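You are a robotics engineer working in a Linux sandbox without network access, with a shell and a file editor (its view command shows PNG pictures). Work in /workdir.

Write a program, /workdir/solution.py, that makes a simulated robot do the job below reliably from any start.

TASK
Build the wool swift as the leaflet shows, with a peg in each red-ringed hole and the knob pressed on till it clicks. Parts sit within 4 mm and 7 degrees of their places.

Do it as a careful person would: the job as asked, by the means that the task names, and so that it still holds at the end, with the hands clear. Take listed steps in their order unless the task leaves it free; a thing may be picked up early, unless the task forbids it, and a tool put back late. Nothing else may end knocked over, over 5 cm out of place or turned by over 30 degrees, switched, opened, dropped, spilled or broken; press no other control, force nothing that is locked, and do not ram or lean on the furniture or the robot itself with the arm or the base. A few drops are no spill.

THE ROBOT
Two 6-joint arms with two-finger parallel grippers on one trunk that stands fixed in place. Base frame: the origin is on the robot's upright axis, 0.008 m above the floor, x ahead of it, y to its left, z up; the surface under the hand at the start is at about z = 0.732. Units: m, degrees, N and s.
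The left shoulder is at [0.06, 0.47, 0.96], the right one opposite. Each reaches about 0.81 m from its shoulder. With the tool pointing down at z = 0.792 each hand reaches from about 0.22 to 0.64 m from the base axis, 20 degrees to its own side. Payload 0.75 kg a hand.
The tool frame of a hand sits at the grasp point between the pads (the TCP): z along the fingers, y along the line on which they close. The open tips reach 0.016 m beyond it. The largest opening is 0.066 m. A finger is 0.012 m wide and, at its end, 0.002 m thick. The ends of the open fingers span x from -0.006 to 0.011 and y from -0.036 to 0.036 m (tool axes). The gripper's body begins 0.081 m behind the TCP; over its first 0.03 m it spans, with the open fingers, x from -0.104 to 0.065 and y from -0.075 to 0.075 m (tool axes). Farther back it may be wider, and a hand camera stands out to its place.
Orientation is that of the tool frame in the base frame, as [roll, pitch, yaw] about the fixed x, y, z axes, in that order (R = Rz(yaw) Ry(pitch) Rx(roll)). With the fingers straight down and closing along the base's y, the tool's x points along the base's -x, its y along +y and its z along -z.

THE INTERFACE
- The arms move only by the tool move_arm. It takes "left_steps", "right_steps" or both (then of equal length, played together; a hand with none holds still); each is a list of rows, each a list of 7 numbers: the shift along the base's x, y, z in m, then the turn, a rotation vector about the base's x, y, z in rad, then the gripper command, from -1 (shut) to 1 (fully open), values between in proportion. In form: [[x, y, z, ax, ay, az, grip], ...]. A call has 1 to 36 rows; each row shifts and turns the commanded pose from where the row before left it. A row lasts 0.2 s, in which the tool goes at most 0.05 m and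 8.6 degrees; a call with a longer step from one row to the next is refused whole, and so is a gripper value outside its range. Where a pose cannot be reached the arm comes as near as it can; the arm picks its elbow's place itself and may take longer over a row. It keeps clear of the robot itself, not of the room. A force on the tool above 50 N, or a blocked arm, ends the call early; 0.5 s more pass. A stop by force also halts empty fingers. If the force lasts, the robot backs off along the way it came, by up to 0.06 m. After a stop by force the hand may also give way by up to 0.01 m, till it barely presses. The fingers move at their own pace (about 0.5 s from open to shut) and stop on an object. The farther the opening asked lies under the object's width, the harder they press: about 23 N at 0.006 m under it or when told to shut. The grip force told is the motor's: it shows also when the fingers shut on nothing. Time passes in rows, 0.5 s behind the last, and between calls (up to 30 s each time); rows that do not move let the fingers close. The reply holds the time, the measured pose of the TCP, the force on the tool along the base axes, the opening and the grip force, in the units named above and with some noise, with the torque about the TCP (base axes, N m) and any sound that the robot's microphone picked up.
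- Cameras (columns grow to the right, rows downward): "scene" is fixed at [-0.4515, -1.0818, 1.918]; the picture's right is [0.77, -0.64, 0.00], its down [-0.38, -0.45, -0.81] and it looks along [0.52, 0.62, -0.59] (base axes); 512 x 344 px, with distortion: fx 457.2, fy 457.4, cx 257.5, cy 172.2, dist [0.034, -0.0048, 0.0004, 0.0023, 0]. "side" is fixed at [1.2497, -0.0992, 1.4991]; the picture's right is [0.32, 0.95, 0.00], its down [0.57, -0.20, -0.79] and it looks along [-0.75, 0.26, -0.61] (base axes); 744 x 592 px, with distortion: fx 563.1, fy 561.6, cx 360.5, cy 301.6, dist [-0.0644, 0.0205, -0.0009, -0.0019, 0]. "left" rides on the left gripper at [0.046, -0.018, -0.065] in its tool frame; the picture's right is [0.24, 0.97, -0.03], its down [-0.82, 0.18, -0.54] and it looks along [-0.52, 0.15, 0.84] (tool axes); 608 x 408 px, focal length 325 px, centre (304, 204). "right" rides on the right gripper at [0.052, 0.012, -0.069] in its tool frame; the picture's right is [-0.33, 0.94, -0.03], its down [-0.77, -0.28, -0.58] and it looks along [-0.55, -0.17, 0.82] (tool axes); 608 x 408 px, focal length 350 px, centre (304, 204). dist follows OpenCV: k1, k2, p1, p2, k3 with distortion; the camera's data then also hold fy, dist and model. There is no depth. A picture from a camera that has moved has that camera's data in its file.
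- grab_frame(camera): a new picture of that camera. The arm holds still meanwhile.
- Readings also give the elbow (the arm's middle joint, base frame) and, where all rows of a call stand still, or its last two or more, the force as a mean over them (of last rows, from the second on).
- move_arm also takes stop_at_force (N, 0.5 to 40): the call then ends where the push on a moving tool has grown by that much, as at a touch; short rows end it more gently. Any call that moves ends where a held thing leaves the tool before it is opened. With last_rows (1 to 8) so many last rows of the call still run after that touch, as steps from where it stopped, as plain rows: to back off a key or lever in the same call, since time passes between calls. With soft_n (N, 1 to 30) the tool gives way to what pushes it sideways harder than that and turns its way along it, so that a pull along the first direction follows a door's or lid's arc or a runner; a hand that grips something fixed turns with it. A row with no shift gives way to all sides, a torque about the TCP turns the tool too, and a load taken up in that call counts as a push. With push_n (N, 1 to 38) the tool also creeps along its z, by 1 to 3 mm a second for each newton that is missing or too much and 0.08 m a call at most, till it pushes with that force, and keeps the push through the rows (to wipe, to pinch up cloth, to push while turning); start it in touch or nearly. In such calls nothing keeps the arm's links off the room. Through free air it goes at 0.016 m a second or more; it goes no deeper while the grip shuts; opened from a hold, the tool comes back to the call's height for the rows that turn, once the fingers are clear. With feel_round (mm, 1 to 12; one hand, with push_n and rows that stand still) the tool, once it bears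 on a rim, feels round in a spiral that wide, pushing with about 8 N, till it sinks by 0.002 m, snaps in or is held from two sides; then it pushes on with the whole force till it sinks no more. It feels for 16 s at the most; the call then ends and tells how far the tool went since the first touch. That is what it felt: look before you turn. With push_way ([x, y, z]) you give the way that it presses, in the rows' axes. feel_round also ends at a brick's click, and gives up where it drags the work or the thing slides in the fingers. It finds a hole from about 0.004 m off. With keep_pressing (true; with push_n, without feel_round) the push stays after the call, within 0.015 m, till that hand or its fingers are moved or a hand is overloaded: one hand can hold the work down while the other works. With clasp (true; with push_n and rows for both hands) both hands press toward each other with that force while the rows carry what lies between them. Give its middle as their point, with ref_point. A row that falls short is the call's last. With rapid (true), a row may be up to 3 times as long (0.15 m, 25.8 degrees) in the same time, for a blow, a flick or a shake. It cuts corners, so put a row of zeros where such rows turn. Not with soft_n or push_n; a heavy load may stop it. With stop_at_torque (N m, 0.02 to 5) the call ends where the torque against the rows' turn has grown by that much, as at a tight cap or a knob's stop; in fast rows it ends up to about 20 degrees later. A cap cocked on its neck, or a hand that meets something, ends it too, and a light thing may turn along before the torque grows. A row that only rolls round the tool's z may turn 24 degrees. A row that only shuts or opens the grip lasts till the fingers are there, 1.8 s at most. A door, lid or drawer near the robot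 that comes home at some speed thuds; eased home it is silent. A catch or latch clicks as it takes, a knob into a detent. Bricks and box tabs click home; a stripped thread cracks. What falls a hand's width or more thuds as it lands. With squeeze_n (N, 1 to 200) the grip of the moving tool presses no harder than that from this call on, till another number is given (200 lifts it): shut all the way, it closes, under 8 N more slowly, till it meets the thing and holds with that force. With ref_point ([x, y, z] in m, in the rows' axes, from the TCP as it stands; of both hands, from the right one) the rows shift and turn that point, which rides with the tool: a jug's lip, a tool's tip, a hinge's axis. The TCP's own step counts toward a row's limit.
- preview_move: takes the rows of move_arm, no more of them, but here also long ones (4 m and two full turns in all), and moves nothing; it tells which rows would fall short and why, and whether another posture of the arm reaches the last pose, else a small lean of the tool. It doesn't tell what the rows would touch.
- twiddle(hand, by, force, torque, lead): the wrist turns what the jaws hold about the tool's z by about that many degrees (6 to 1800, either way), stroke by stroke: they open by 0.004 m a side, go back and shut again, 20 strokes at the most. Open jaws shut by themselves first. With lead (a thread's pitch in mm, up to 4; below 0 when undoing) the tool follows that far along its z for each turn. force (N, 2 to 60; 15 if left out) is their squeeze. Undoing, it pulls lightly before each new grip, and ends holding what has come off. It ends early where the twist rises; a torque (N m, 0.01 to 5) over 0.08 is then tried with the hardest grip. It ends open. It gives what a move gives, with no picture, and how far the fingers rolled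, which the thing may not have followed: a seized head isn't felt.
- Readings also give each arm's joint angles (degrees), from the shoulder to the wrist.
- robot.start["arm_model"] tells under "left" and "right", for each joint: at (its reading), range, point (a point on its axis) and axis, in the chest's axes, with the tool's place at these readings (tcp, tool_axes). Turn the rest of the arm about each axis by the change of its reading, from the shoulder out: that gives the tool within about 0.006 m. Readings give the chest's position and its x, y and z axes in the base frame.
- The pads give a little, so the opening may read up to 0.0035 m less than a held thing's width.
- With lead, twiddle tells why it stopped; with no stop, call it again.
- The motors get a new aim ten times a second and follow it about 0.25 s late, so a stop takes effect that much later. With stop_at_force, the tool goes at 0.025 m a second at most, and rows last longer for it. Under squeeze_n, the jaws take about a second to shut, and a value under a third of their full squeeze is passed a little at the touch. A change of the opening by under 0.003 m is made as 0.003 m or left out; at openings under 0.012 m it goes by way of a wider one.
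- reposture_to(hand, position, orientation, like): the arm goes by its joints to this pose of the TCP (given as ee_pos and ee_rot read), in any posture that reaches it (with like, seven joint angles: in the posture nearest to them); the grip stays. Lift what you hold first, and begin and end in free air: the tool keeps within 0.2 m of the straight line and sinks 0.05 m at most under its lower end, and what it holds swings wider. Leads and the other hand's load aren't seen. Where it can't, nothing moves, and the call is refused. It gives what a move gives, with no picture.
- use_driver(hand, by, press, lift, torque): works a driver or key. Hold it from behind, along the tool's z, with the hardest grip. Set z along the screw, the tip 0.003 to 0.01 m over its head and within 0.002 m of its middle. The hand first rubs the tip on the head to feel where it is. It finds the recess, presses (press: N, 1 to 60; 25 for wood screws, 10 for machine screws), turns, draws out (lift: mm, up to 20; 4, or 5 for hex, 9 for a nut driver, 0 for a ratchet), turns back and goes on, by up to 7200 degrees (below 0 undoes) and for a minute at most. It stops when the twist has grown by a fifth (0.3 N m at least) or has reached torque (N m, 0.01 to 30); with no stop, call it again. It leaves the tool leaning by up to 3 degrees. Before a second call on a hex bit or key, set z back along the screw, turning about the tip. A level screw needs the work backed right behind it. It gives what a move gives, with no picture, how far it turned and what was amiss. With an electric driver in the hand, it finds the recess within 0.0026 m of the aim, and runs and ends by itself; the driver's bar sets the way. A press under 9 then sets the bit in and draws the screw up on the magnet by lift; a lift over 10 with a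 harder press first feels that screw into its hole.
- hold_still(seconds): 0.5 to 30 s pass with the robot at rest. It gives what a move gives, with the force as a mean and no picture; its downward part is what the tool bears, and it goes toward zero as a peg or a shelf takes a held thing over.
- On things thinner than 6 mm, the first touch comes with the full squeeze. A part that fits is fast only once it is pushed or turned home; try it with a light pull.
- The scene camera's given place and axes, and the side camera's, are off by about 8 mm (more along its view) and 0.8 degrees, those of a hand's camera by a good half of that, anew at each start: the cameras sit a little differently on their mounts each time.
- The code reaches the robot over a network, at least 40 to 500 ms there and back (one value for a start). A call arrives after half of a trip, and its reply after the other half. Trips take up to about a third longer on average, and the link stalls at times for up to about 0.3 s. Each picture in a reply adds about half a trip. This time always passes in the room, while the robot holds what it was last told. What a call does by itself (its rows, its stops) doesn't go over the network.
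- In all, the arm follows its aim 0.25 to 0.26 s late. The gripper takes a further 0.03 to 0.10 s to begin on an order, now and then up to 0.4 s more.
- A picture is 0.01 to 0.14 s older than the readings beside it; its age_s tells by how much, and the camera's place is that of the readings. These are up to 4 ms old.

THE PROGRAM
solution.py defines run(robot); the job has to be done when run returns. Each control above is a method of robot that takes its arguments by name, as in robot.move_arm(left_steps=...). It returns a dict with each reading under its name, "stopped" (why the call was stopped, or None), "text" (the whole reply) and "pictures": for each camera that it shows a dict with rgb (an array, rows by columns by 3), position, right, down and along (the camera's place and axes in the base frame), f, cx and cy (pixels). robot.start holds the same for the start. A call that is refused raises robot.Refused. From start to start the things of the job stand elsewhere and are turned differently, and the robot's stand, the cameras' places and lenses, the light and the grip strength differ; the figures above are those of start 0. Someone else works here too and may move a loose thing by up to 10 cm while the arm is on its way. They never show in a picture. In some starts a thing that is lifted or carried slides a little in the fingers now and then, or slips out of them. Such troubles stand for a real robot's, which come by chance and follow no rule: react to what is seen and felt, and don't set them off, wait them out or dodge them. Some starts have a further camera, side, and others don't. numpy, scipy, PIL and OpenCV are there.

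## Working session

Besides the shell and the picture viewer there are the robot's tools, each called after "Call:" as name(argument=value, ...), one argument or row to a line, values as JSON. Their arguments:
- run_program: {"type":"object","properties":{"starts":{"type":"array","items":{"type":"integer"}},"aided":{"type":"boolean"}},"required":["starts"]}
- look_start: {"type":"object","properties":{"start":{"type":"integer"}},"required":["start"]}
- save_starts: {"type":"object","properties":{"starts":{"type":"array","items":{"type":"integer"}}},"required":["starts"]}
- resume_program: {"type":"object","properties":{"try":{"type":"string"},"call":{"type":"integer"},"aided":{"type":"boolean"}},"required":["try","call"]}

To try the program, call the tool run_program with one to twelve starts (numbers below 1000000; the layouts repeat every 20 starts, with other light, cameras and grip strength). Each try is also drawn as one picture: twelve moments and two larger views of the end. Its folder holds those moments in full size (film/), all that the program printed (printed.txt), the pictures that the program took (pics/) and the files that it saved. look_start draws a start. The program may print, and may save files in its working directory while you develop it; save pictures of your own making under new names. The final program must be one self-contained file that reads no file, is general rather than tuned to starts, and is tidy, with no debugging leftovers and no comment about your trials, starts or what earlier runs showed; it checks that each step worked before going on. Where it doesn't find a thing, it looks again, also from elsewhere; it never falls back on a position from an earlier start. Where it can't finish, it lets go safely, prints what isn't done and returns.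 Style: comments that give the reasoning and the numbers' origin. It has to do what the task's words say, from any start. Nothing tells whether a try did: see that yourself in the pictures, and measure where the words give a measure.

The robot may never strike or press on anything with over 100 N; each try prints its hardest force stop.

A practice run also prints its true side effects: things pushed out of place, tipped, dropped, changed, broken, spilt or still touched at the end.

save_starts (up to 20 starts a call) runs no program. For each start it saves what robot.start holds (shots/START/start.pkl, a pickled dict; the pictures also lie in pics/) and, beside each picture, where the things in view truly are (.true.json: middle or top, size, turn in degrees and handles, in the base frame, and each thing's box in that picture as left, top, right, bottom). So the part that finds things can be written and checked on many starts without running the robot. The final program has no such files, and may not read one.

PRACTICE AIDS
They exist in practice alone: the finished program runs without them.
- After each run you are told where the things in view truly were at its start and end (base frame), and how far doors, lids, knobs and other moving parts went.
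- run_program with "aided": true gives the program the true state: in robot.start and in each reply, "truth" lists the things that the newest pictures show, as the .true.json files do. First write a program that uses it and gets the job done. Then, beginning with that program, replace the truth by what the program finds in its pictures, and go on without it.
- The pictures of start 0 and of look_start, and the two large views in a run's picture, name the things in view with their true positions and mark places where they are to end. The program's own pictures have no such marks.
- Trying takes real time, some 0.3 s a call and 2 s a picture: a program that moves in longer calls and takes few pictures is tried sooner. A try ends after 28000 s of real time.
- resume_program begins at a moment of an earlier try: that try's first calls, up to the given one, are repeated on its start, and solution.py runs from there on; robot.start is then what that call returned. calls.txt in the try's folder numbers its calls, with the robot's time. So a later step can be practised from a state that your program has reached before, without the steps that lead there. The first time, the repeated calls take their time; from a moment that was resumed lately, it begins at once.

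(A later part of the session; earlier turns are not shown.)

```bash
cd /workdir && ls && wc -l src/* && cat f5.py
```

```text
an1.py
an2.py
an3.py
an4.py
bd.py
build.py
crops.py
dev_rec.py
dr.py
dr2.py
dr3.py
dr4.py
dr5.py
dr6.py
e1.py
e2.py
e3.py
e4.py
e5.py
e6.py
ed.py
exp1.py
exp10.py
exp11.py
exp12.py
exp13.py
exp2.py
exp3.py
exp4.py
exp5.py
exp6.py
exp7.py
exp8.py
exp9.py
ez.py
f1.py
f2.py
f3.py
f4.py
f5.py
f6.py
f7.py
fing.pkl
g1.py
jf.py
jf2.py
jp.py
k1.py
kin.py
lay.py
m1.py
m2.py
m3.py
m4.py
m5.py
mv.py
nf.py
o1
o2
oa.py
old70.py
pics
pl.py
pp.py
pp2.py
prof.py
rec.py
replay.py
rl.py
rp.py
runs
sfm.py
shots
show.py
sim.py
slim.py
sol.py
sol013.py
sol016.py
sol019.py
sol023.py
solution.py
src
st_016_start71_432.py
st_023_start114_389.py
start0
state.py
sw.py
t1.py
t2.py
t3.py
t4.py
t5.py
t6.py
t7.py
t8.py
t9.py
tools.py
tr.py
v
wb.py
xp.py
   114 src/00_head.py
   195 src/10_shape.py
   291 src/20_arm.py
   105 src/30_view.py
   107 src/35_calib.py
   120 src/40_fit.py
    95 src/45_search.py
   171 src/50_part.py
   342 src/60_bench.py
   270 src/65_hands.py
   388 src/70_build.py
  2198 total
# offline take_stock vs truth (+ plans with -p); prints only what is notable
import sol as S, numpy as np, sys, time, io
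from replay import *
from tools import *
plans='-p' in sys.argv
for run in [a for a in sys.argv[1:] if a[0]!='-']:
    t0=time.time(); S._OUT=open(f'v/f5_{run}.txt','w')
    arms,V,z=calibrated(S,run,most=28); V=V[:28]; T=alltruth(V)
    for a in arms: a.cast=np.median([v.finger_tint() for v in V if v.arm is a],0)/S.FINGER_TINT
    B=S.Builder(Replay(run)); B.arms=arms; B.level=z
    def sv(): B.find_board(V); B.furnish(); return V
    B.survey=sv; B.locate=lambda p,*a:[]; out=[]
    try: B.take_stock()
    except Exception as e: out.append(repr(e))
    sup={l.split('found ')[1].split(' [')[0]:l.split('support ')[1].split()[:1] for l in open(f'v/f5_{run}.txt') if 'found' in l}
    for p in B.parts:
        key={'foot':'swift foot','light arm':'arm','dark arm':'arm'}.get(p.name,p.name.split()[0] if 'peg' in p.name else p.name)
        C=[t for t in T if key in t['name']]
        if p.pose is None: out.append(f'MISSING {p.name} {[(t["centre"],t["tilt"]) for t in C]}'); continue
        t=min(C,key=lambda t:np.linalg.norm(p.middle-t['centre'])); d=(p.middle-t['centre'])*1e3; tl=S.tilt_of(p.pose)/S.DEG
        if np.linalg.norm(d)>13 or min(abs(tl-t['tilt']),abs(180-tl-t['tilt']) if p.name=='bush' else 99)>5: out.append(f'WRONG {p.name} {p.middle.round(3)} {tl:.0f} {sup[p.name]} true {t["centre"]} {t["tilt"]}')
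        elif sum(map(float,sup[p.name]))<.36: out.append(f'weak {p.name} {sup[p.name]}')
    out.append('scale %+.1f%%'%(100*B.scale/(max(t['size'][0] for t in T if 'board' in t['name'])/.88)-100)); out.append('t %.0f'%(time.time()-t0))
    print(run,'|',' | '.join(out),flush=True)
```

```bash
cd /workdir && cat src/70_build.py
```

```text
# ---------------------------------------------------------------- building

ARMS_TO_FEET = 40 * DEG   # the light arm's turn against the light foot in the leaflet's view from above
HOLE_FLOOR = 4            # mm of wood under the foot's blind hole
KNOB_GAP = 3.5            # mm between arms and knob: 4.8 as it rests on the spindle, 2 once it has clicked
SINKING = 0.7 * MM        # twice what the cameras err by in a ring's height, half of what throws pegs out
PEG_SQUEEZE = 4           # N while a peg goes in: it weighs 0.1 N, and pads that are pressed flat would flick it
PATIENCE = 10             # tries for each part


class Builder(Handler):
    """Puts the swift together."""

    def __init__(self, robot):
        super().__init__(robot)
        self.site = None         # the foot's place
        self.rings = []          # the pegs' places
        self.disturbed = False   # whether the swift may have been touched since it was last looked at

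    def make_kit(self):
        """The parts in the leaflet's order."""
        scale = self.scale
        self.foot, self.cross_foot = Bar("foot", FOOT, True, scale), Bar("cross foot", FOOT, False, scale)
        self.light_arm = Bar("light arm", ARM, True, scale, PEG_HOLES)
        self.dark_arm = Bar("dark arm", ARM, False, scale, PEG_HOLES)
        self.spindle, self.bush, self.knob = Spindle("spindle", scale), Bush("bush", scale), Knob("knob", scale)
        self.pegs = [Peg(f"peg {number}", scale) for number in (1, 2, 3, 4)]
        self.stack = [self.foot, self.cross_foot, self.spindle, self.bush, self.light_arm, self.dark_arm, self.knob]
        self.parts = self.stack + self.pegs
        self.foot.riders = self.cross_foot.riders = self.parts
        self.light_arm.riders = self.dark_arm.riders = [self.light_arm, self.dark_arm, *self.pegs]
        self.spindle.holders = [self.board @ pose(BLOCK_HOLE * scale * MM)]
        for peg in self.pegs:
            peg.holders = [self.board @ pose(hole * scale * MM) for hole in RACK_HOLES]

    def take_stock(self):
        views = self.survey()
        self.make_kit()
        search = Search(views, apply(self.board, WORK_AREA))
        # The plainest things first, so that their edges are not taken for a smaller thing's.
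        for alike in ([self.dark_arm, self.light_arm], [self.cross_foot, self.foot], self.pegs, [self.knob],
                      [self.bush], [self.spindle]):
            self.find(alike, search)
        for part in self.parts:
            if part.pose is None:
                views += self.locate(part)
        for light, dark in ((self.foot, self.cross_foot), (self.light_arm, self.dark_arm)):
            dark.pose, light.pose = sorted((light.pose, dark.pose),
                                           key=lambda frame: self.colour_of(dark.shape, frame, views, ())[1])
        # The hand leans outward, so the nearest pegs are taken first.
        shoulder = min((arm.shoulder for arm in self.arms), key=lambda point: norm(point - self.pegs[0].middle))
        frames = sorted((peg.pose for peg in self.pegs), key=lambda frame: norm(frame[:3, 3] - shoulder))
        for peg, frame in zip(self.pegs, frames):
            peg.pose = frame
        self.peg_shoulder = shoulder
        self.rings = [ring for bar in (self.light_arm, self.dark_arm) for ring in self.find_rings(bar, views)]

    def find_rings(self, bar, views):
        """The red-ringed holes of an arm, one in each half, as (arm, place along it)."""
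        def redness(x):
            points = apply(bar.pose, ([x, 0, ARM[2]] + 0.41 * RING * spokes(16)) * self.scale * MM)
            seen = [(view, points[view.shows(points)]) for view in views]
            tones = [sample(view.tones, view.project(spots)[None])[0] for view, spots in seen if len(spots)]
            return np.median(np.concatenate(tones) @ [0, 1, -1]) if tones else -np.inf

        place = abs(max(PEG_HOLES, key=redness))
        trace("rings", bar.name, place, [round(redness(x)) if np.isfinite(redness(x)) else None for x in PEG_HOLES])
        bar.shape = bar.make_shape((-place, place))
        return [(bar, side * place * self.scale * MM) for side in (-1, 1)]

    # ---- where things go

    def choose_site(self):
        """A pose for the foot at which the swift stands clear of the other parts and both hands reach all of it.

        Best is midway between the shoulders, just clear of the robot's stand, with each foot pointing at a shoulder.
        """
        def crowding(site):
            crossed = [site, site @ pose(axes=rot_z(np.pi / 2))]
            feet = np.concatenate([apply(frame, self.foot.shape.skin[::3]) for frame in crossed])
            if np.any(abs(apply(inverse(self.board), feet)[:, :2]) > BOARD[:2] * self.scale * MM / 2):
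                return np.inf
            raised = pose((self.foot.height + self.bush.height) * UP, rot_z(ARMS_TO_FEET))
            arms = np.concatenate([apply(frame @ raised, self.light_arm.shape.skin[::3]) for frame in crossed])
            late = self.fixtures + [part.body for part in (self.knob, *self.pegs)]
            rooms = np.array([clearance(feet, self.bodies(self.foot), 0.06), clearance(arms, late, 0.06)])
            return np.sum((0.06 / rooms - 1) ** 2) if rooms.min() > 0.01 else np.inf

        options = []
        for x, y, turn in itertools.product(np.arange(0.36, 0.56, 0.015), np.arange(-0.12, 0.13, 0.02),
                                            range(-40, 41, 10)):
            site = pose([x, y, self.level], rot_z((50 + turn) * DEG))
            # The hand that sets the pegs has to reach past the middle, if with a light load and more lean.
            rings = apply(site @ pose(axes=rot_z(ARMS_TO_FEET)), self.rings[0][1] * spokes(4))
            reach = max(norm((rings - self.peg_shoulder)[:, :2]).max() - 0.02,
                        *(norm((site[:3, 3] - arm.shoulder)[:2]) for arm in self.arms))
            options.append((((reach - 0.55) / 0.05) ** 2 + (turn / 25) ** 2, site))
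        _, site = cheapest(options, crowding)
        if site is None:
            raise Setback("there is no room for the swift")
        trace("site", site[:3, 3], bearing(site[:3, 0]) / DEG, _)
        return site

    def seat_of(self, part):
        """The part's seat on the swift as that was last seen."""
        def upright(place, height, turn=0.0):
            return pose([*place[:2], self.level + height], rot_z(turn))

        def across(bar):
            return bearing(bar.pose[:3, 0]) + np.pi / 2

        if part is self.foot:
            return Seat(self.site)
        feet = self.foot.height
        if part is self.cross_foot:
            return Seat(upright(self.foot.middle, 0, across(self.foot)), feet, [self.foot])
        hole = apply(self.cross_foot.pose, feet * UP)
        floor = HOLE_FLOOR * self.scale * MM
        if part is self.spindle:
            return Seat(upright(hole, floor), feet - floor, [self.foot, self.cross_foot])
        tip, length = apply(self.spindle.pose, self.spindle.height * UP), floor + self.spindle.height
        post = [self.cross_foot, self.spindle]
        if part is self.bush:
            return Seat(upright(hole, feet), length - feet, post, tip)
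        under = feet + self.bush.height
        if part is self.light_arm:
            turn = across(self.cross_foot) + ARMS_TO_FEET
            return Seat(upright(self.spindle.middle, under, turn), length - under, post, tip)
        if part is self.dark_arm:
            return Seat(upright(self.light_arm.middle, under, across(self.light_arm)), length - under, [self.light_arm])
        if part is self.knob:
            over = under + self.dark_arm.height + KNOB_GAP * self.scale * MM
            return Seat(upright(self.dark_arm.middle, over), length - over, [self.dark_arm])
        bar, place = self.rings[self.pegs.index(part)]
        tenon = PEG[2][1] * self.scale * MM
        return Seat(pose(apply(bar.pose, [place, 0, bar.height]) - tenon * UP), tenon, [bar])

    def is_seated(self, part):
        """Whether the part, as last seen, is within a little less than the 4 mm and 7 degrees that are asked."""
        offset = inverse(self.seat_of(part).pose) @ part.pose
        turn = abs(wrap(bearing(offset[:3, 0]), np.pi))
        trace("seated?", part.name, offset[:3, 3] / MM, "tilt", tilt_of(offset) / DEG, "turn", turn / DEG)
        # The spindle keeps bush and knob straight; they are too squat for their tilt to be seen that finely.
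        if tilt_of(offset) > (25 if part in (self.bush, self.knob) else 6.5) * DEG or abs(offset[2, 3]) > 3.5 * MM:
            return False
        if part is self.foot:   # it need only be handy
            return norm(offset[:2, 3]) < 10 * MM and turn < 6 * DEG
        return norm(offset[:2, 3]) < 3.5 * MM and (turn < 6 * DEG or not isinstance(part, Bar))

    # ---- mounting

    def steady(self, arm, peg):
        """Rests the free hand's shut fingers on the other end of a peg's arm, if they get there; tells whether so.

        The arms see-saw under less than 0.4 N, which cannot be felt. If one springs back, as when a peg that has
        caught on the hole's edge slips in, the jolt makes all other pegs rattle out. Steadied, it cannot tip.
        """
        bar, place = self.rings[self.pegs.index(peg)]
        things, busy = self.bodies(bar) + self.ground + self.clutter, self.swept(arm.other, self.seat_of(peg))
        options = []
        for rank, along in enumerate(LANDS):
            spot = apply(bar.pose, [-np.sign(place) * along * self.scale * MM, 0, bar.height])
            for lean, side_lean, spin in itertools.product(range(-10, 51, 10), range(-30, 31, 15), range(-90, 91, 30)):
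                axes = leaning(arm, spot, lean, side_lean, spin)
                tip = FINGERTIPS[np.argmin(FINGERTIPS @ axes[2])]
                tool = pose(spot - axes @ tip, axes)
                options.append((arm.strain(tool) + 0.3 * rank ** 2 + 2 * (1 + axes[2, 2]), (tool, tip)))

        def crowding(option):
            bodies = arm.bodies(arm.reach(option[0]), 0)
            room = min(clearance(skin_of(bodies), things, 0.04), clearance(skin_of(bodies[2:]), [bar.body], 0.04),
                       clearance(skin_of(bodies), busy, 0.055) - 0.015)
            return (0.04 / room - 1) ** 2 if room > 0.012 else np.inf

        def cut_off(option):
            return np.inf if self.route(arm, shifted(option[0], HOVER * UP), arm.other.joints) is None else 0

        arm.set_opening(0)
        _, choice = cheapest(options, crowding, cut_off)
        trace("steady", peg.name, "cost", _, choice and arm.joints_for(choice[0]) / DEG)
        if choice is None:
            arm.set_opening(FULL_OPENING)
            return False
        tool, tip = choice
        self.travel(arm, shifted(tool, HOVER * UP), has_priority=False)
        arm.glide(shifted(tool, 7 * MM * UP), 6 * MM)
        arm.settle(shifted(tool, 4 * MM * UP), tip, 2 * MM)
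        for height in np.arange(3, -10, -0.8) * MM:
            arm.nudge(shifted(tool, height * UP), tip, fine=True)
            trace("   rest", -arm.miss(tool, tip) / MM)
            if arm.miss(tool, tip)[2] > MM:
                break
        self.track(bar, [View(arm), View(arm.other)])
        return True

    def ease_in(self, arm):
        """Eases the held peg into an arm that is not steadied; tells whether it is so far in that it may be let go.

        It is lowered by small steps, while both cameras watch whether its ring sinks. It is let go only just over
        its seat, since even a fall of some millimetres may make it rattle out again.
        """
        peg, tip = arm.held, arm.hold[:3, 3]
        seat = self.seat_of(peg)
        level, wanted = seat.pose[2, 3], seat.depth + 4 * MM   # of the untouched seat, and of the tip above that
        way, inside = arm.fine_way(self.tool_for(arm, seat.pose), tip), False
        arm.glide(way(wanted + 3 * MM), 6 * MM)
        arm.settle(way(wanted), tip, MM)
        for _ in range(40):
            self.check_load(arm, seat, [View(arm), View(arm.other)])
            seat, seen = self.seat_of(peg), arm.tool
            to_go = (seen @ arm.hold)[2, 3] - seat.pose[2, 3]
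            if to_go > seat.depth:
                level = seat.pose[2, 3]
            sunk = level - seat.pose[2, 3] - min(to_go, 0)
            trace("ease", "to go", to_go / MM, "sunk", sunk / MM, "off", ((seen @ arm.hold) - seat.pose)[:2, 3] / MM, "wanted", wanted / MM, "tilt", tilt_of(seen @ arm.hold) / DEG, "askew", tilt_of(way(to_go) @ inverse(seen)) / DEG)
            inside = to_go < seat.depth - 3.5 * MM   # the chamfers of hole and peg are 2 mm deep together
            if to_go < 2.5 * MM and sunk < SINKING if inside else sunk > SINKING:
                break
            if not inside:
                tip = arm.hold[:3, 3]
                way = arm.fine_way(self.tool_for(arm, seat.at(sunk)), tip)
            for _ in range(6):
                wanted += 0.6 * MM if sunk > SINKING else -0.6 * MM
                arm.nudge(way(wanted), tip, fine=True)
                if sunk > SINKING or abs(arm.miss(seen, tip)[2]) > 0.6 * MM:
                    break
        return inside

    def insert(self, arm):
        """Puts the held part into its seat, and looks whether it is there."""
        part, helper = arm.held, arm.other
        opening = self.carry(arm, self.seat_of(part))
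        if part in self.pegs:
            arm.set_opening(0, PEG_SQUEEZE)
        self.disturbed = True
        for _ in range(3):
            self.inspect_load(arm, self.seat_of(part))
            steadied = part in self.pegs and self.steady(helper, part)
            seat = self.seat_of(part)
            if self.ease_in(arm) if part in self.pegs and not steadied else self.lower(arm, seat):
                self.let_go(arm, opening)
            else:
                arm.glide(self.tool_for(arm, seat.at(seat.depth + HOVER)), 6 * MM)
            if steadied:
                helper.glide(shifted(helper.tool, HOVER * UP), 2 * MM)
            if not arm.held:
                break
        else:
            raise Setback(f"the {part.name} does not go in")
        part.pose = self.seat_of(part).pose
        views = [View(arm)]
        views.append(self.look_at(part, views, [helper]) if steadied else View(helper))
        for base in seat.bases:
            self.track(base, views)
        if not (self.refit(part, views) and self.is_seated(part)):
            raise Setback(f"the {part.name} is not seen in its seat")
        self.disturbed = False

    def press_knob(self):
        """Presses on the knob's dome, harder and harder, till it clicks. Fingers that grip it would slide."""
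        knob, opening, tips = self.knob, 13 * MM, 8.5 * MM   # tips this far apart centre themselves on the dome
        frame, options = pose(knob.middle - knob.shape.middle), []
        for arm, lean in itertools.product(self.arms, (0, 10, 20, 30, 40)):
            grip = grip_at(knob.height * UP, lean * DEG, tips)
            cost, hand = self.hand_for(arm, knob, frame, grip, LIFT, [opening])
            options.append((cost + (lean / 20) ** 2, (arm, hand)))
        _, choice = cheapest(options)
        if choice is None:
            raise Setback("no hand gets at the knob")
        arm, (tool, _) = choice
        trace("press", arm.name, arm.joints_for(tool) / DEG, tilt_of(tool) / DEG)
        self.park(arm.other)
        arm.opening = opening
        self.travel(arm, shifted(tool, LIFT * UP))
        self.disturbed = True
        arm.sink(lambda height: shifted(tool, height * UP), PAD + tips * UP, 2 * MM, -8 * MM, (0, *range(3, 40, 3)))
        arm.glide(shifted(tool, LIFT * UP))
        if not self.clicked:
            raise Setback("the knob has not clicked")

    @property
    def clicked(self):
        return any(arm.clicks for arm in self.arms)

    def fetch(self, part):
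        """Picks a part up so that it can go into its seat, by way of a stopover if need be, unless it is there."""
        for _ in range(3):
            views = self.locate(part)
            if part is self.foot:
                self.site = self.choose_site()
            if self.is_seated(part):
                return
            seat = self.seat_of(part)
            plan = self.plan_grip(part, seat)
            if plan:
                self.pick_up(part, views, *plan)
                return
            place = self.stopover(part, seat)
            self.pick_up(part, views, *self.plan_grip(part, place))
            self.lay_down(self.carrier, place)
        raise Setback(f"the {part.name} cannot be taken the right way up")

    def mount(self, part):
        """One try at having a part in its seat. After two tries with one grip, it is put back and gripped anew."""
        if self.carrier and (self.carrier.held is not part or part.tries % 2):
            self.put_back(self.carrier)
        if part in self.pegs and sum(peg.tries for peg in self.pegs) == 1:
            # First the ring on the helping hand's side, which that cannot steady, then the one next to the robot.
            order = [0.3, np.sign(self.peg_shoulder[1]), 0]
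            self.rings.sort(key=lambda ring: apply(ring[0].pose, [ring[1], 0, 0]) @ order)
        if not self.carrier:
            self.fetch(part)
        if self.carrier:
            self.insert(self.carrier)
        if part is self.knob and not self.clicked:
            self.press_knob()
        part.mounted = True

    def check_swift(self):
        """Looks where the swift stands now; what is not seen in its seat has to be mounted anew."""
        mounted = [part for part in self.parts if part.mounted]
        views = []
        for _ in range(3 if mounted else 0):
            views.append(self.look(skin_of([part.body for part in mounted]), views, distance=0.28))
        # The feet may have been pushed over the felt, and the arms turn freely.
        for bar in [bar for bar in (self.cross_foot, self.foot) if bar.mounted][:1]:
            self.track(bar, views, spreads(5, 1, 1, 4), [shifted(bar.pose, way) for way in (0, *0.012 * spokes(6))])
        for bar in [bar for bar in (self.dark_arm, self.light_arm) if bar.mounted][:1]:
            turns = [bar.pose @ pose(axes=rot_z(turn * DEG)) for turn in range(-40, 41, 5)]
            self.track(bar, views, spreads(2, 1, 2, 3), turns)
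        if self.dark_arm.mounted:   # the arms have some play against each other
            self.refit(self.light_arm, views)
        # The top part holds those under it in place, and the knob, once it has clicked, holds them all.
        for part in [part for part in reversed(mounted) if part in self.pegs or not self.clicked]:
            guesses = [part.pose, self.seat_of(part).pose]
            part.mounted = self.refit(part, views, guesses=guesses) and self.is_seated(part)
            if part.mounted and part in self.stack:
                break
        self.disturbed = False

    # ---- the whole job

    def next_part(self):
        """The first part that is not mounted, or of the pegs the one tried least; None if that is hopeless."""
        if self.clicked:
            self.knob.mounted = True
        waiting = [part for part in self.stack if not part.mounted]
        waiting += sorted((peg for peg in self.pegs if not peg.mounted), key=lambda peg: peg.tries // 2)
        return waiting[0] if waiting and waiting[0].tries < PATIENCE else None

    def build(self):
        self.take_stock()
        for _ in range(PATIENCE * len(self.parts)):
            try:
                if self.disturbed or not self.next_part():
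                    self.check_swift()
                part = self.next_part()
                if part is None:
                    return
                part.tries += 1
                self.mount(part)
            except Setback as setback:
                trace("SETBACK", setback)
                print(f"Trying again: {setback}.")
                with contextlib.suppress(Setback):
                    self.recover()

    def leave(self):
        """Takes the hands away, empty, and tells what is not done."""
        for _ in range(3):
            with contextlib.suppress(Setback):
                if self.carrier:
                    self.put_back(self.carrier)
            with contextlib.suppress(Setback):
                self.recover()
        missing = [part.name for part in self.parts if not part.mounted] if self.parts else ["all parts"]
        trace("END", missing)
        print(f"Not mounted: {', '.join(missing)}." if missing else "The swift is built.")


def run(robot):
    builder = Builder(robot)
    try:
        builder.build()
    except Setback as setback:
        trace("SETBACK", setback)
        print(f"Cannot go on: {setback}.")
    builder.leave()
```

```bash
cd /workdir && cat src/60_bench.py
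```

```text
# ---------------------------------------------------------------- the bench: what is where, and getting about

# Poses for the first look round, varied so that every joint's error shows. The TCP's x, its y to the arm's own
# side, its height over the table, then the lean outward, the lean sideways and the spin in degrees.
SURVEY = [(0.33, 0.30, 0.30, -20, 0, 0), (0.24, 0.33, 0.22, -15, 10, 60), (0.42, 0.35, 0.26, -25, -10, 80),
          (0.50, 0.33, 0.22, -15, 0, 10), (0.52, 0.28, 0.26, 5, 10, -70), (0.40, 0.24, 0.20, -15, -12, -50),
          (0.27, 0.16, 0.24, -15, 0, 30), (0.42, 0.12, 0.27, 0, 12, 70), (0.33, 0.03, 0.22, -5, 0, 10),
          (0.38, -0.03, 0.17, 25, 0, 45), (0.44, 0.02, 0.19, 25, -10, -40), (0.46, 0.06, 0.18, 20, 5, 110),
          (0.36, 0.02, 0.17, 10, 10, -85), (0.45, 0.05, 0.18, 30, 0, 0)]
REST = (0.32, 0.38, 0.24, -5, 0, 0)
# Where parts may lie, from the board's middle: up to the table's near edge and its ends, and a little beyond the board.
WORK_AREA = box((-0.19, -0.58, 0), (0.29, 0.58, 0))
TABLE_HEIGHT = 0.75   # roughly, as described; the felt's own height comes from the calibration
FINGER_TINT = (1.06, 1, 0.85)   # the grey fingers in the room's warm light, as a camera without a cast shows them
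ROOM = 0.02           # kept from all things on the way: the arm was found to stray by 4 mm, and 16 at the most
# Supports from which a fit is worth a closer look, is believed, and is beyond doubt; wrong ones get about 0.1.
FAINT, SEEN, PLAIN = 0.15, 0.22, 0.36


def leaning(arm, place, lean, side_lean, spin):
    """The axes of a tool at a place that leans outward and sideways, and is spun, by so many degrees."""
    axes = rot_z(bearing(place - arm.shoulder)) @ rot_y(-lean * DEG) @ rot_x(arm.side * side_lean * DEG)
    return axes @ rot_z(arm.side * spin * DEG) @ FINGERS_DOWN


def survey_pose(arm, x, y, height, *angles):
    place = np.array([x, y * arm.side, TABLE_HEIGHT + height])
    return pose(place, leaning(arm, place, *angles))


def cheapest(options, *further_costs):
    """The cheapest of (cost, option) pairs. Further costs are slow, so they are asked only where they can matter."""
    least, best = np.inf, None
    for cost, option in sorted(options, key=lambda pair: pair[0]):
        for further_cost in further_costs:
            cost += further_cost(option) if cost < least else 0
        if cost < least:
            least, best = cost, option
    return least, best


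def spreads(shift, rise, roll, turn):
    """What a Fit lets a resting part do, from mm and degrees."""
    return [shift * MM, shift * MM, rise * MM, roll * DEG, min(roll, turn) * DEG, turn * DEG, 0]


class Bench:
    """The robot's knowledge of the board and the parts, and its ways of looking and moving among them."""

    def __init__(self, robot):
        self.arms = left, right = Arm(robot, "left"), Arm(robot, "right")
        left.other, right.other = right, left
        self.parts = []
        self.level = TABLE_HEIGHT                # of the felt
        self.board, self.scale = None, 1.0
        self.ground, self.fixtures, self.clutter = [], [(PLATFORM, np.eye(4))], []

    # ---- moving

    def bodies(self, without=None):
        """All that stands on the ground."""
        absent = [without] + [arm.held for arm in self.arms]
        return self.fixtures + [part.body for part in self.parts if part.pose is not None and part not in absent]

    def route(self, arm, goal, other_joints):
        """The ways that take the tool to a pose: straight out into free air, across, and straight in; or None."""
        obstacles, other_arm = self.bodies() + self.ground, arm.other.laden(other_joints)

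        def room(joints):
            """From the things, and from the other arm, which strays too."""
            points = skin_of(arm.laden(joints))
            return np.array([clearance(points, obstacles, 2 * ROOM), clearance(points, other_arm, 2 * ROOM) - 0.01])

        def exits(start):
            tool, cramped = arm.tool_at(start), room(start)
            if cramped.min() > ROOM:
                yield 0, [start]
            home = unit(survey_pose(arm, *REST)[:3, 3] - tool[:3, 3])
            for toll, direction in ((1, UP), (1.3, -tool[:3, 2]), (1.5, unit(UP + home)), (1.7, home)):
                for distance in (0.02, 0.04, 0.07, 0.11, 0.17):
                    way = arm.line(tool, shifted(tool, distance * direction))
                    rooms = np.array([room(joints) for joints in way[-4:]] if way else [-np.inf])
                    if np.any(rooms < np.minimum(cramped - 2 * MM, ROOM)):
                        break
                    if rooms[-1].min() > ROOM:
                        yield toll * distance, [start, *way]

        def blocked(ends):
            across = arm.swing(ends[0][-1], ends[1][-1], 0.02)
            return 0 if all(room(joints).min() > 0.9 * ROOM for joints in across[2::4] + across) else np.inf

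        end = arm.reach(goal)
        if room(end)[1] < ROOM:
            return None
        ends = [arm.aim], [end]
        if room(arm.aim).min() < ROOM or blocked(ends):
            pairs = itertools.product(exits(arm.aim), exits(end))
            _, ends = cheapest([(a + b, (out, back)) for (a, out), (b, back) in pairs], blocked)
        return ends and (ends[0][1:], arm.swing(ends[0][-1], ends[1][-1]), ends[1][-2::-1])

    def travel(self, arm, goal, has_priority=True):
        """Takes the tool to a pose. If need be, the other arm is parked first, and then this one on its way."""
        ways = self.route(arm, goal, arm.other.joints)
        for each in (arm.other, arm):
            if ways is None and has_priority:
                self.park(each, has_priority=False)
                ways = self.route(arm, goal, arm.other.joints)
        if ways is None:
            raise Unreachable(f"the {arm.name} arm has no free way")
        arm.move(*ways)

    def park(self, arm, has_priority=True):
        rest = survey_pose(arm, *REST)
        if norm(arm.miss(rest, PAD)) > 0.04:
            self.travel(arm, rest, has_priority)

    # ---- looking

    def look(self, points, earlier=(), arms=None, distance=0.16, keep_off=()):
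        """A new view of some points, from another side than the earlier views and with little in the way."""
        centre = points.mean(0)
        points = points[::len(points) // 60 + 1]
        sights = [unit(centre - view.eye) for view in earlier]
        options = []
        for arm in arms or [arm for arm in self.arms if not arm.held]:
            camera, radial = arm.camera, bearing(centre - arm.shoulder)
            for turn, lean, side_lean in itertools.product(range(-90, 91, 30), range(-20, 56, 15), range(-40, 41, 20)):
                axes = rot_z(radial + turn * DEG) @ rot_y(-lean * DEG) @ rot_x(side_lean * DEG) @ FINGERS_DOWN
                # The fingers fill the picture's lower corners, so aim with its middle or its upper half.
                for row, farther in itertools.product((-0.35, -0.05), (1, 1.25, 1.6)):
                    sight = axes @ camera[:3, :3] @ unit(np.array([0, row, 1]))
                    tool = pose(centre - sight * distance * farther - axes @ camera[:3, 3], axes)
                    sameness = sum(np.exp((sight @ other - 1) / 0.2) for other in sights)
                    options.append((arm.strain(tool) + 3 * sameness + 2 * farther + (sight[2] + 0.7) ** 2 * 4
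                                    + norm(arm.miss(tool, PAD)), (arm, tool)))

        def hindrance(option):
            arm, tool = option
            own = arm.bodies(arm.joints_for(tool), FULL_OPENING)
            busy = arm.other.bodies(arm.other.joints, arm.other.gap) if arm.other.held else []
            load = arm.other.laden(arm.other.joints) if busy else []
            skin = skin_of(own)
            if clearance(skin, self.bodies() + self.ground + self.clutter + load + list(keep_off), 0.033) < 0.033:
                return np.inf
            eye = tool @ arm.camera
            local = apply(inverse(eye), points)
            outside = np.any(abs(local[:, :2]) > local[:, 2:] * [0.8, 0.55], 1)
            return 4 * np.mean(outside | hidden_by(own[:2] + busy + self.fixtures[:1], points, eye[:3, 3], 2 * MM))

        def cut_off(option):
            other = option[0].other
            stance = other.joints if other.held else other.reach(survey_pose(other, *REST))
            return np.inf if self.route(*option, stance) is None else 0

        _, choice = cheapest(sorted(options, key=lambda pair: pair[0])[:500], hindrance, cut_off)
        if choice is None:
            raise Unreachable("there is no place to look from")
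        arm, tool = choice
        self.travel(arm, tool)
        if arm.opening < FULL_OPENING:
            arm.set_opening(FULL_OPENING)
        return View(arm)

    def look_at(self, part, earlier=(), arms=None):
        distance = 0.14 + 0.25 * norm(part.shape.high - part.shape.low)
        return self.look(apply(part.pose, part.shape.skin), earlier, arms, distance)

    def fit(self, part, guess, views, spread):
        heading = guess[:3, 0] if tilt_of(guess) < 45 * DEG or isinstance(part, Bar) else guess[:3, 2]
        pivot = pose(apply(guess, part.shape.middle), rot_z(bearing(heading)))
        loads = [arm.laden(arm.joints)[-1] for arm in self.arms if arm.held]
        return Fit(part.shape, guess, pivot, spread, views, self.bodies(part) + loads)

    def refit(self, part, views, spread=spreads(4, 2, 3, 3), guesses=()):
        """Corrects a part's pose by these views; tells whether they show it near its supposed pose or a guess."""
        fit = best_of(self.fit(part, guess, views, spread) for guess in guesses or [part.pose])
        trace("refit", part.name, "support", fit.support, "moved", (apply(fit.pose, part.shape.middle) - part.middle) / MM, "tilt", tilt_of(fit.pose) / DEG, "doubt", fit.doubt(part.shape.middle) / MM, show=(views, part.shape, fit.pose))
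        seen = fit.support > SEEN * part.contrast
        if seen:
            part.pose, part.doubt = fit.pose, fit.doubt
        return seen

    def colour_of(self, shape, frame, views, others):
        """The colour of what the views show at a shape's upper half."""
        points = apply(frame, shape.middle + 0.7 * (shape.skin - shape.middle))
        points = points[points[:, 2] >= np.percentile(points[:, 2], 65)]
        seen = [(view, points[view.shows(points, others)]) for view in views]
        colours = [sample(view.colours, view.project(spots)[None])[0] for view, spots in seen if len(spots)]
        return np.median(np.concatenate(colours), 0) if colours else np.zeros(3)

    # ---- finding

    def sightings(self, part, search, levels, count, askew):
        """The fits of a part where a search suggests it at these levels, either upright or askew."""
        searches = [search]
        if part.holders:   # a search of its own round them, where bolder edges elsewhere do not crowd it out
            searches.append(Search(search.views, np.concatenate([apply(at, 0.08 * spokes(8)) for at in part.holders])))
        guesses = [guess for each, level in itertools.product(searches, levels)
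                   for guess in part.candidates(each, level, count, askew)]
        for guess in guesses + ([] if askew else part.holders):
            if self.is_vacant(part, guess, 0.5) and self.is_borne(part, guess):
                fit = self.fit(part, guess, search.views, spreads(3, 3, 6, 2 if isinstance(part, Bar) else 6))
                trace("   candidate", part.name, guess[:3, 3].round(3), "support", fit.support, "tilt", tilt_of(fit.pose) / DEG, self.colour_of(part.shape, fit.pose, search.views, self.bodies()), self.is_likely(part, fit)) if fit.support > 0.15 else 0
                if fit.support > FAINT * part.contrast and self.is_likely(part, fit):
                    yield fit

    def find(self, parts, search):
        """Gives poses to as many of some like parts as a search shows on the felt or on the table."""
        fits = []
        for askew, enough in ((False, PLAIN), (True, SEEN)):
            for part in parts:
                part.pose = None
            fits += self.sightings(parts[0], search, [self.level, self.table], len(parts) + 5, askew)
            for part in parts:
                best = best_of(fit for fit in fits if self.is_vacant(part, fit.pose, 0.12))
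                if best and best.support > enough * part.contrast:
                    part.pose = best.pose
                    trace("found", part.name, part.middle.round(3), "support", best.support, "tilt", tilt_of(part.pose) / DEG)
            if parts[-1].pose is not None:
                return

    def is_vacant(self, part, frame, share):
        """Whether no more than a share of the part would be inside other parts at this pose."""
        points = apply(frame, part.shape.middle + 0.8 * (part.shape.skin - part.shape.middle))
        inside = [shape.contains(apply(inverse(at), points)) for shape, at in self.bodies(part)[len(self.fixtures):]]
        return not inside or np.any(inside, 0).mean() <= share

    def is_borne(self, part, frame):
        """Whether something would be close under the part on all sides of its middle at this pose."""
        points, things = apply(frame, part.shape.skin), self.ground + self.bodies(part)
        sides = spokes(4) @ (points - apply(frame, part.shape.middle)).T > -8 * MM
        return all(clearance(points[side] - 5 * MM * UP, things, 3 * MM) < 3 * MM for side in sides)

    def is_likely(self, part, fit):
        """Whether a fit has the part's colour, and is sunk neither into the ground nor, if it lies, into a holder."""
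        solid = self.ground + (self.fixtures if tilt_of(fit.pose) > 45 * DEG else [])
        return (clearance(apply(fit.pose, part.shape.skin), solid, MM) > -3.5 * MM
                and part.may_look(self.colour_of(part.shape, fit.pose, fit.views, self.bodies())))

    def recognise(self, part, views):
        """Adds two close views of where a part is thought to be; tells whether they show it."""
        try:
            views.append(self.look_at(part, views[-1:]))
            views.append(self.look_at(part, views[-1:], [views[-1].arm]))
        except Unreachable:
            return False
        turning = 3 if isinstance(part, Bar) else 6
        return self.refit(part, views[-2:], spreads(4, 2, turning, turning), part.lookalikes())

    def locate(self, part):
        """Returns two close views of a part. If it is gone, it is sought round about there, then all over the table."""
        views, last = [], part.pose
        if last is not None and self.recognise(part, views):
            return views
        # It may lie on the table, on the felt, or on any bar.
        tops = [each.pose[2, 3] + each.height for each in self.parts if isinstance(each, Bar) and each.mounted]
        levels = [self.level, self.table, *np.unique(np.rint(np.array([self.level + 0.021, *tops]) / LAYER)) * LAYER]
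        everywhere = [apply(self.board, [x, y, 0]) for x, ys in ((-0.09, (-0.46, 0.46)), (0.12, (0.46, -0.46)))
                      for y in np.linspace(*ys, 7)]
        likely = part.holders[:1] if last is None else [last]
        for spots in [[*frame[:2, 3], self.level] + 0.07 * spokes(5) for frame in likely] + [everywhere]:
            for spot in spots:
                with contextlib.suppress(Unreachable):
                    views.append(self.look(spot + 0.08 * spokes(12), views[-2:], distance=0.25))
            part.pose, search = None, Search(list(views), apply(self.board, WORK_AREA))
            fits = [fit for askew in (False, True) for fit in self.sightings(part, search, levels, 6, askew)]
            for _ in range(6):   # from afar a false find may look as good as the true one
                if fits:
                    part.pose = best_of(fits).pose
                    fits = [fit for fit in fits if norm((fit.pose - part.pose)[:3, 3]) > 8 * MM]
                    if self.recognise(part, views):
                        return views[-2:]
            part.pose = last
        raise Setback(f"the {part.name} is nowhere to be seen")

    @property
    def table(self):
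        return self.level - BOARD[2] * self.scale * MM

    def survey(self):
        """Looks round with both hands, calibrates them, finds the board, and returns the views."""
        def visit(arm, *where):
            arm.move(arm.swing(arm.aim, arm.solve(survey_pose(arm, *where))))

        for arm in self.arms:
            visit(arm, *SURVEY[0])
        views = []
        for ahead in (0.0, 0.05):
            for arm in self.arms:
                for x, *rest in SURVEY:
                    visit(arm, x + ahead, *rest)
                    views.append(View(arm))
                visit(arm, *REST)
                arm.cast = np.median([view.finger_tint() for view in views[-len(SURVEY):]], 0) / FINGER_TINT
            self.level, doubt = calibrate(self.arms, views, TABLE_HEIGHT)
            trace("level", self.level, "doubt", doubt / MM)
            if doubt < 0.5 * MM:
                self.find_board(views)
                self.furnish()
                return views
        raise Setback("the arms could not be calibrated on the felt")

    def find_board(self, views):
        """The board's pose and the kit's scale: roughly from where the green ends, then by the edges."""
        def green_within(image, size):
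            rows, columns = 2 * np.rint(size / 6).astype(int) + 1
            return cv2.boxFilter(image, -1, (columns, rows), normalize=False, borderType=cv2.BORDER_CONSTANT)

        grid = level_grid(*WORKSPACE, 3 * MM, self.level)
        green, seen = np.sum([[view.from_above(image, grid) * (norm(grid - view.eye) < 0.6)
                               for image in (view.felt() * view.unscreened, view.unscreened)] for view in views], 0)
        share, middle = np.minimum(green / (seen + 1), 0.5), grid.mean((0, 1))
        options = []
        for turn in np.arange(-20, 21) * DEG:
            turned = (grid - middle) @ rot_z(turn).T + middle
            upright = sample(share, (turned - grid[0, 0])[..., 1::-1] / (3 * MM))
            for scale in np.arange(0.86, 1.1, 0.01):
                felt = (BOARD[:2] - 2 * BOARD_RIM) * scale
                inner, exact, outer = [green_within(upright, felt + border) for border in (-30, 0, 30)]
                score = (exact - inner) - (outer - exact)
                options.append((-score.max(), (pose(turned.reshape(-1, 3)[score.argmax()], rot_z(turn)), scale)))
        self.board, self.scale = cheapest(options)[1]
        for shifts in (np.arange(-4, 5) * 0.015, [0]):   # an arm of the swift may cover one end of the felt
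            shape, guesses = board_shape(self.scale), [self.board @ pose([0, shift, 0]) for shift in shifts]
            fit = best_of(Fit(shape, guess, guess, [6 * MM, 8 * MM, 0, 0, 0, DEG, 0.015], views) for guess in guesses)
            trace("board", fit.pose[:3, 3], bearing(fit.pose[:3, 0]) / DEG, self.scale * fit.growth, "support", fit.support, fit.state)
            self.board, self.scale = fit.pose, self.scale * fit.growth
        if fit.support < SEEN:
            raise Setback("the board is not to be seen")

    def furnish(self):
        """Sets up what the hands have to keep clear of round the board."""
        half, thickness = BOARD[:2] / 2, BOARD[2]
        slabs = [box((*-half, -thickness), (*half, 0)), box((-400, -900, -50), (900, 900, -thickness))]
        self.ground = [(Shape(slabs, scale=self.scale, spacing=500), self.board)]
        shelf = box((60, 595, -100), (900, 900, 900))   # it stands at the table's left end
        self.fixtures += [(board_shape(self.scale), self.board), (Shape([shelf], spacing=500), self.board)]
        # What lies beyond the board is not the kit's and is not looked into: looks keep well above it.
        beyond = box((half[0] + 30, -900, 0), (900, 900, 120))
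        self.clutter = [(Shape([beyond], scale=self.scale, spacing=500), self.board)]
```

```bash
cd /workdir && export OMP_NUM_THREADS=1 && ls runs | tr '\n' ' ' && (timeout 550 python f5.py 023_start116 019_start87 023_start101 > v/o1.txt 2>&1 & timeout 550 python f5.py 023_start102 016_start63 023_start118 > v/o2.txt 2>&1; wait; cat v/o1.txt v/o2.txt)
```

```text
002_start0 003_start0 003_start1 003_start12 003_start2 004_start3 005_start23 005_start25 005_start29 005_start36 005_start37 005_start38 006_start0 007_start0 008_start0 009_start0 010_start0 010_start25 011_start0 012_start0 013_start41 013_start42 013_start43 013_start44 013_start46 013_start47 013_start48 013_start49 013_start50 013_start51 013_start56 013_start58 014_start47 014_start49 015_start41 015_start47 015_start49 016_start60 016_start61 016_start63 016_start65 016_start68 016_start69 016_start70 016_start71 016_start73 016_start76 016_start78 016_start79 017_start71 018_start71 019_start82 019_start84 019_start85 019_start86 019_start87 019_start90 019_start91 019_start92 019_start94 019_start95 019_start97 019_start99 020_start47 021_start47 022_start71 023_start100 023_start101 023_start102 023_start104 023_start106 023_start110 023_start114 023_start115 023_start116 023_start117 023_start118 023_start119 024_start114 023_start116 | weak spindle ['0.332'] | WRONG knob [ 0.5   -0.544  0.753] 5 ['0.354'] true [0.492, -0.54, 0.755] 0 | scale -0.1% | t 122
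019_start87 | scale -0.2% | t 79
023_start101 | weak foot ['0.321'] | weak spindle ['0.267'] | weak light arm ['0.316'] | weak dark arm ['0.346'] | scale -0.1% | t 153
023_start102 | weak spindle ['0.277'] | weak peg 4 ['0.359'] | scale -0.1% | t 101
016_start63 | weak spindle ['0.302'] | weak light arm ['0.332'] | scale -0.1% | t 116
023_start118 | weak spindle ['0.324'] | WRONG knob [ 0.478 -0.444  0.751] 84 ['0.444'] true [0.482, -0.441, 0.753] 90 | scale -0.2% | t 78
```

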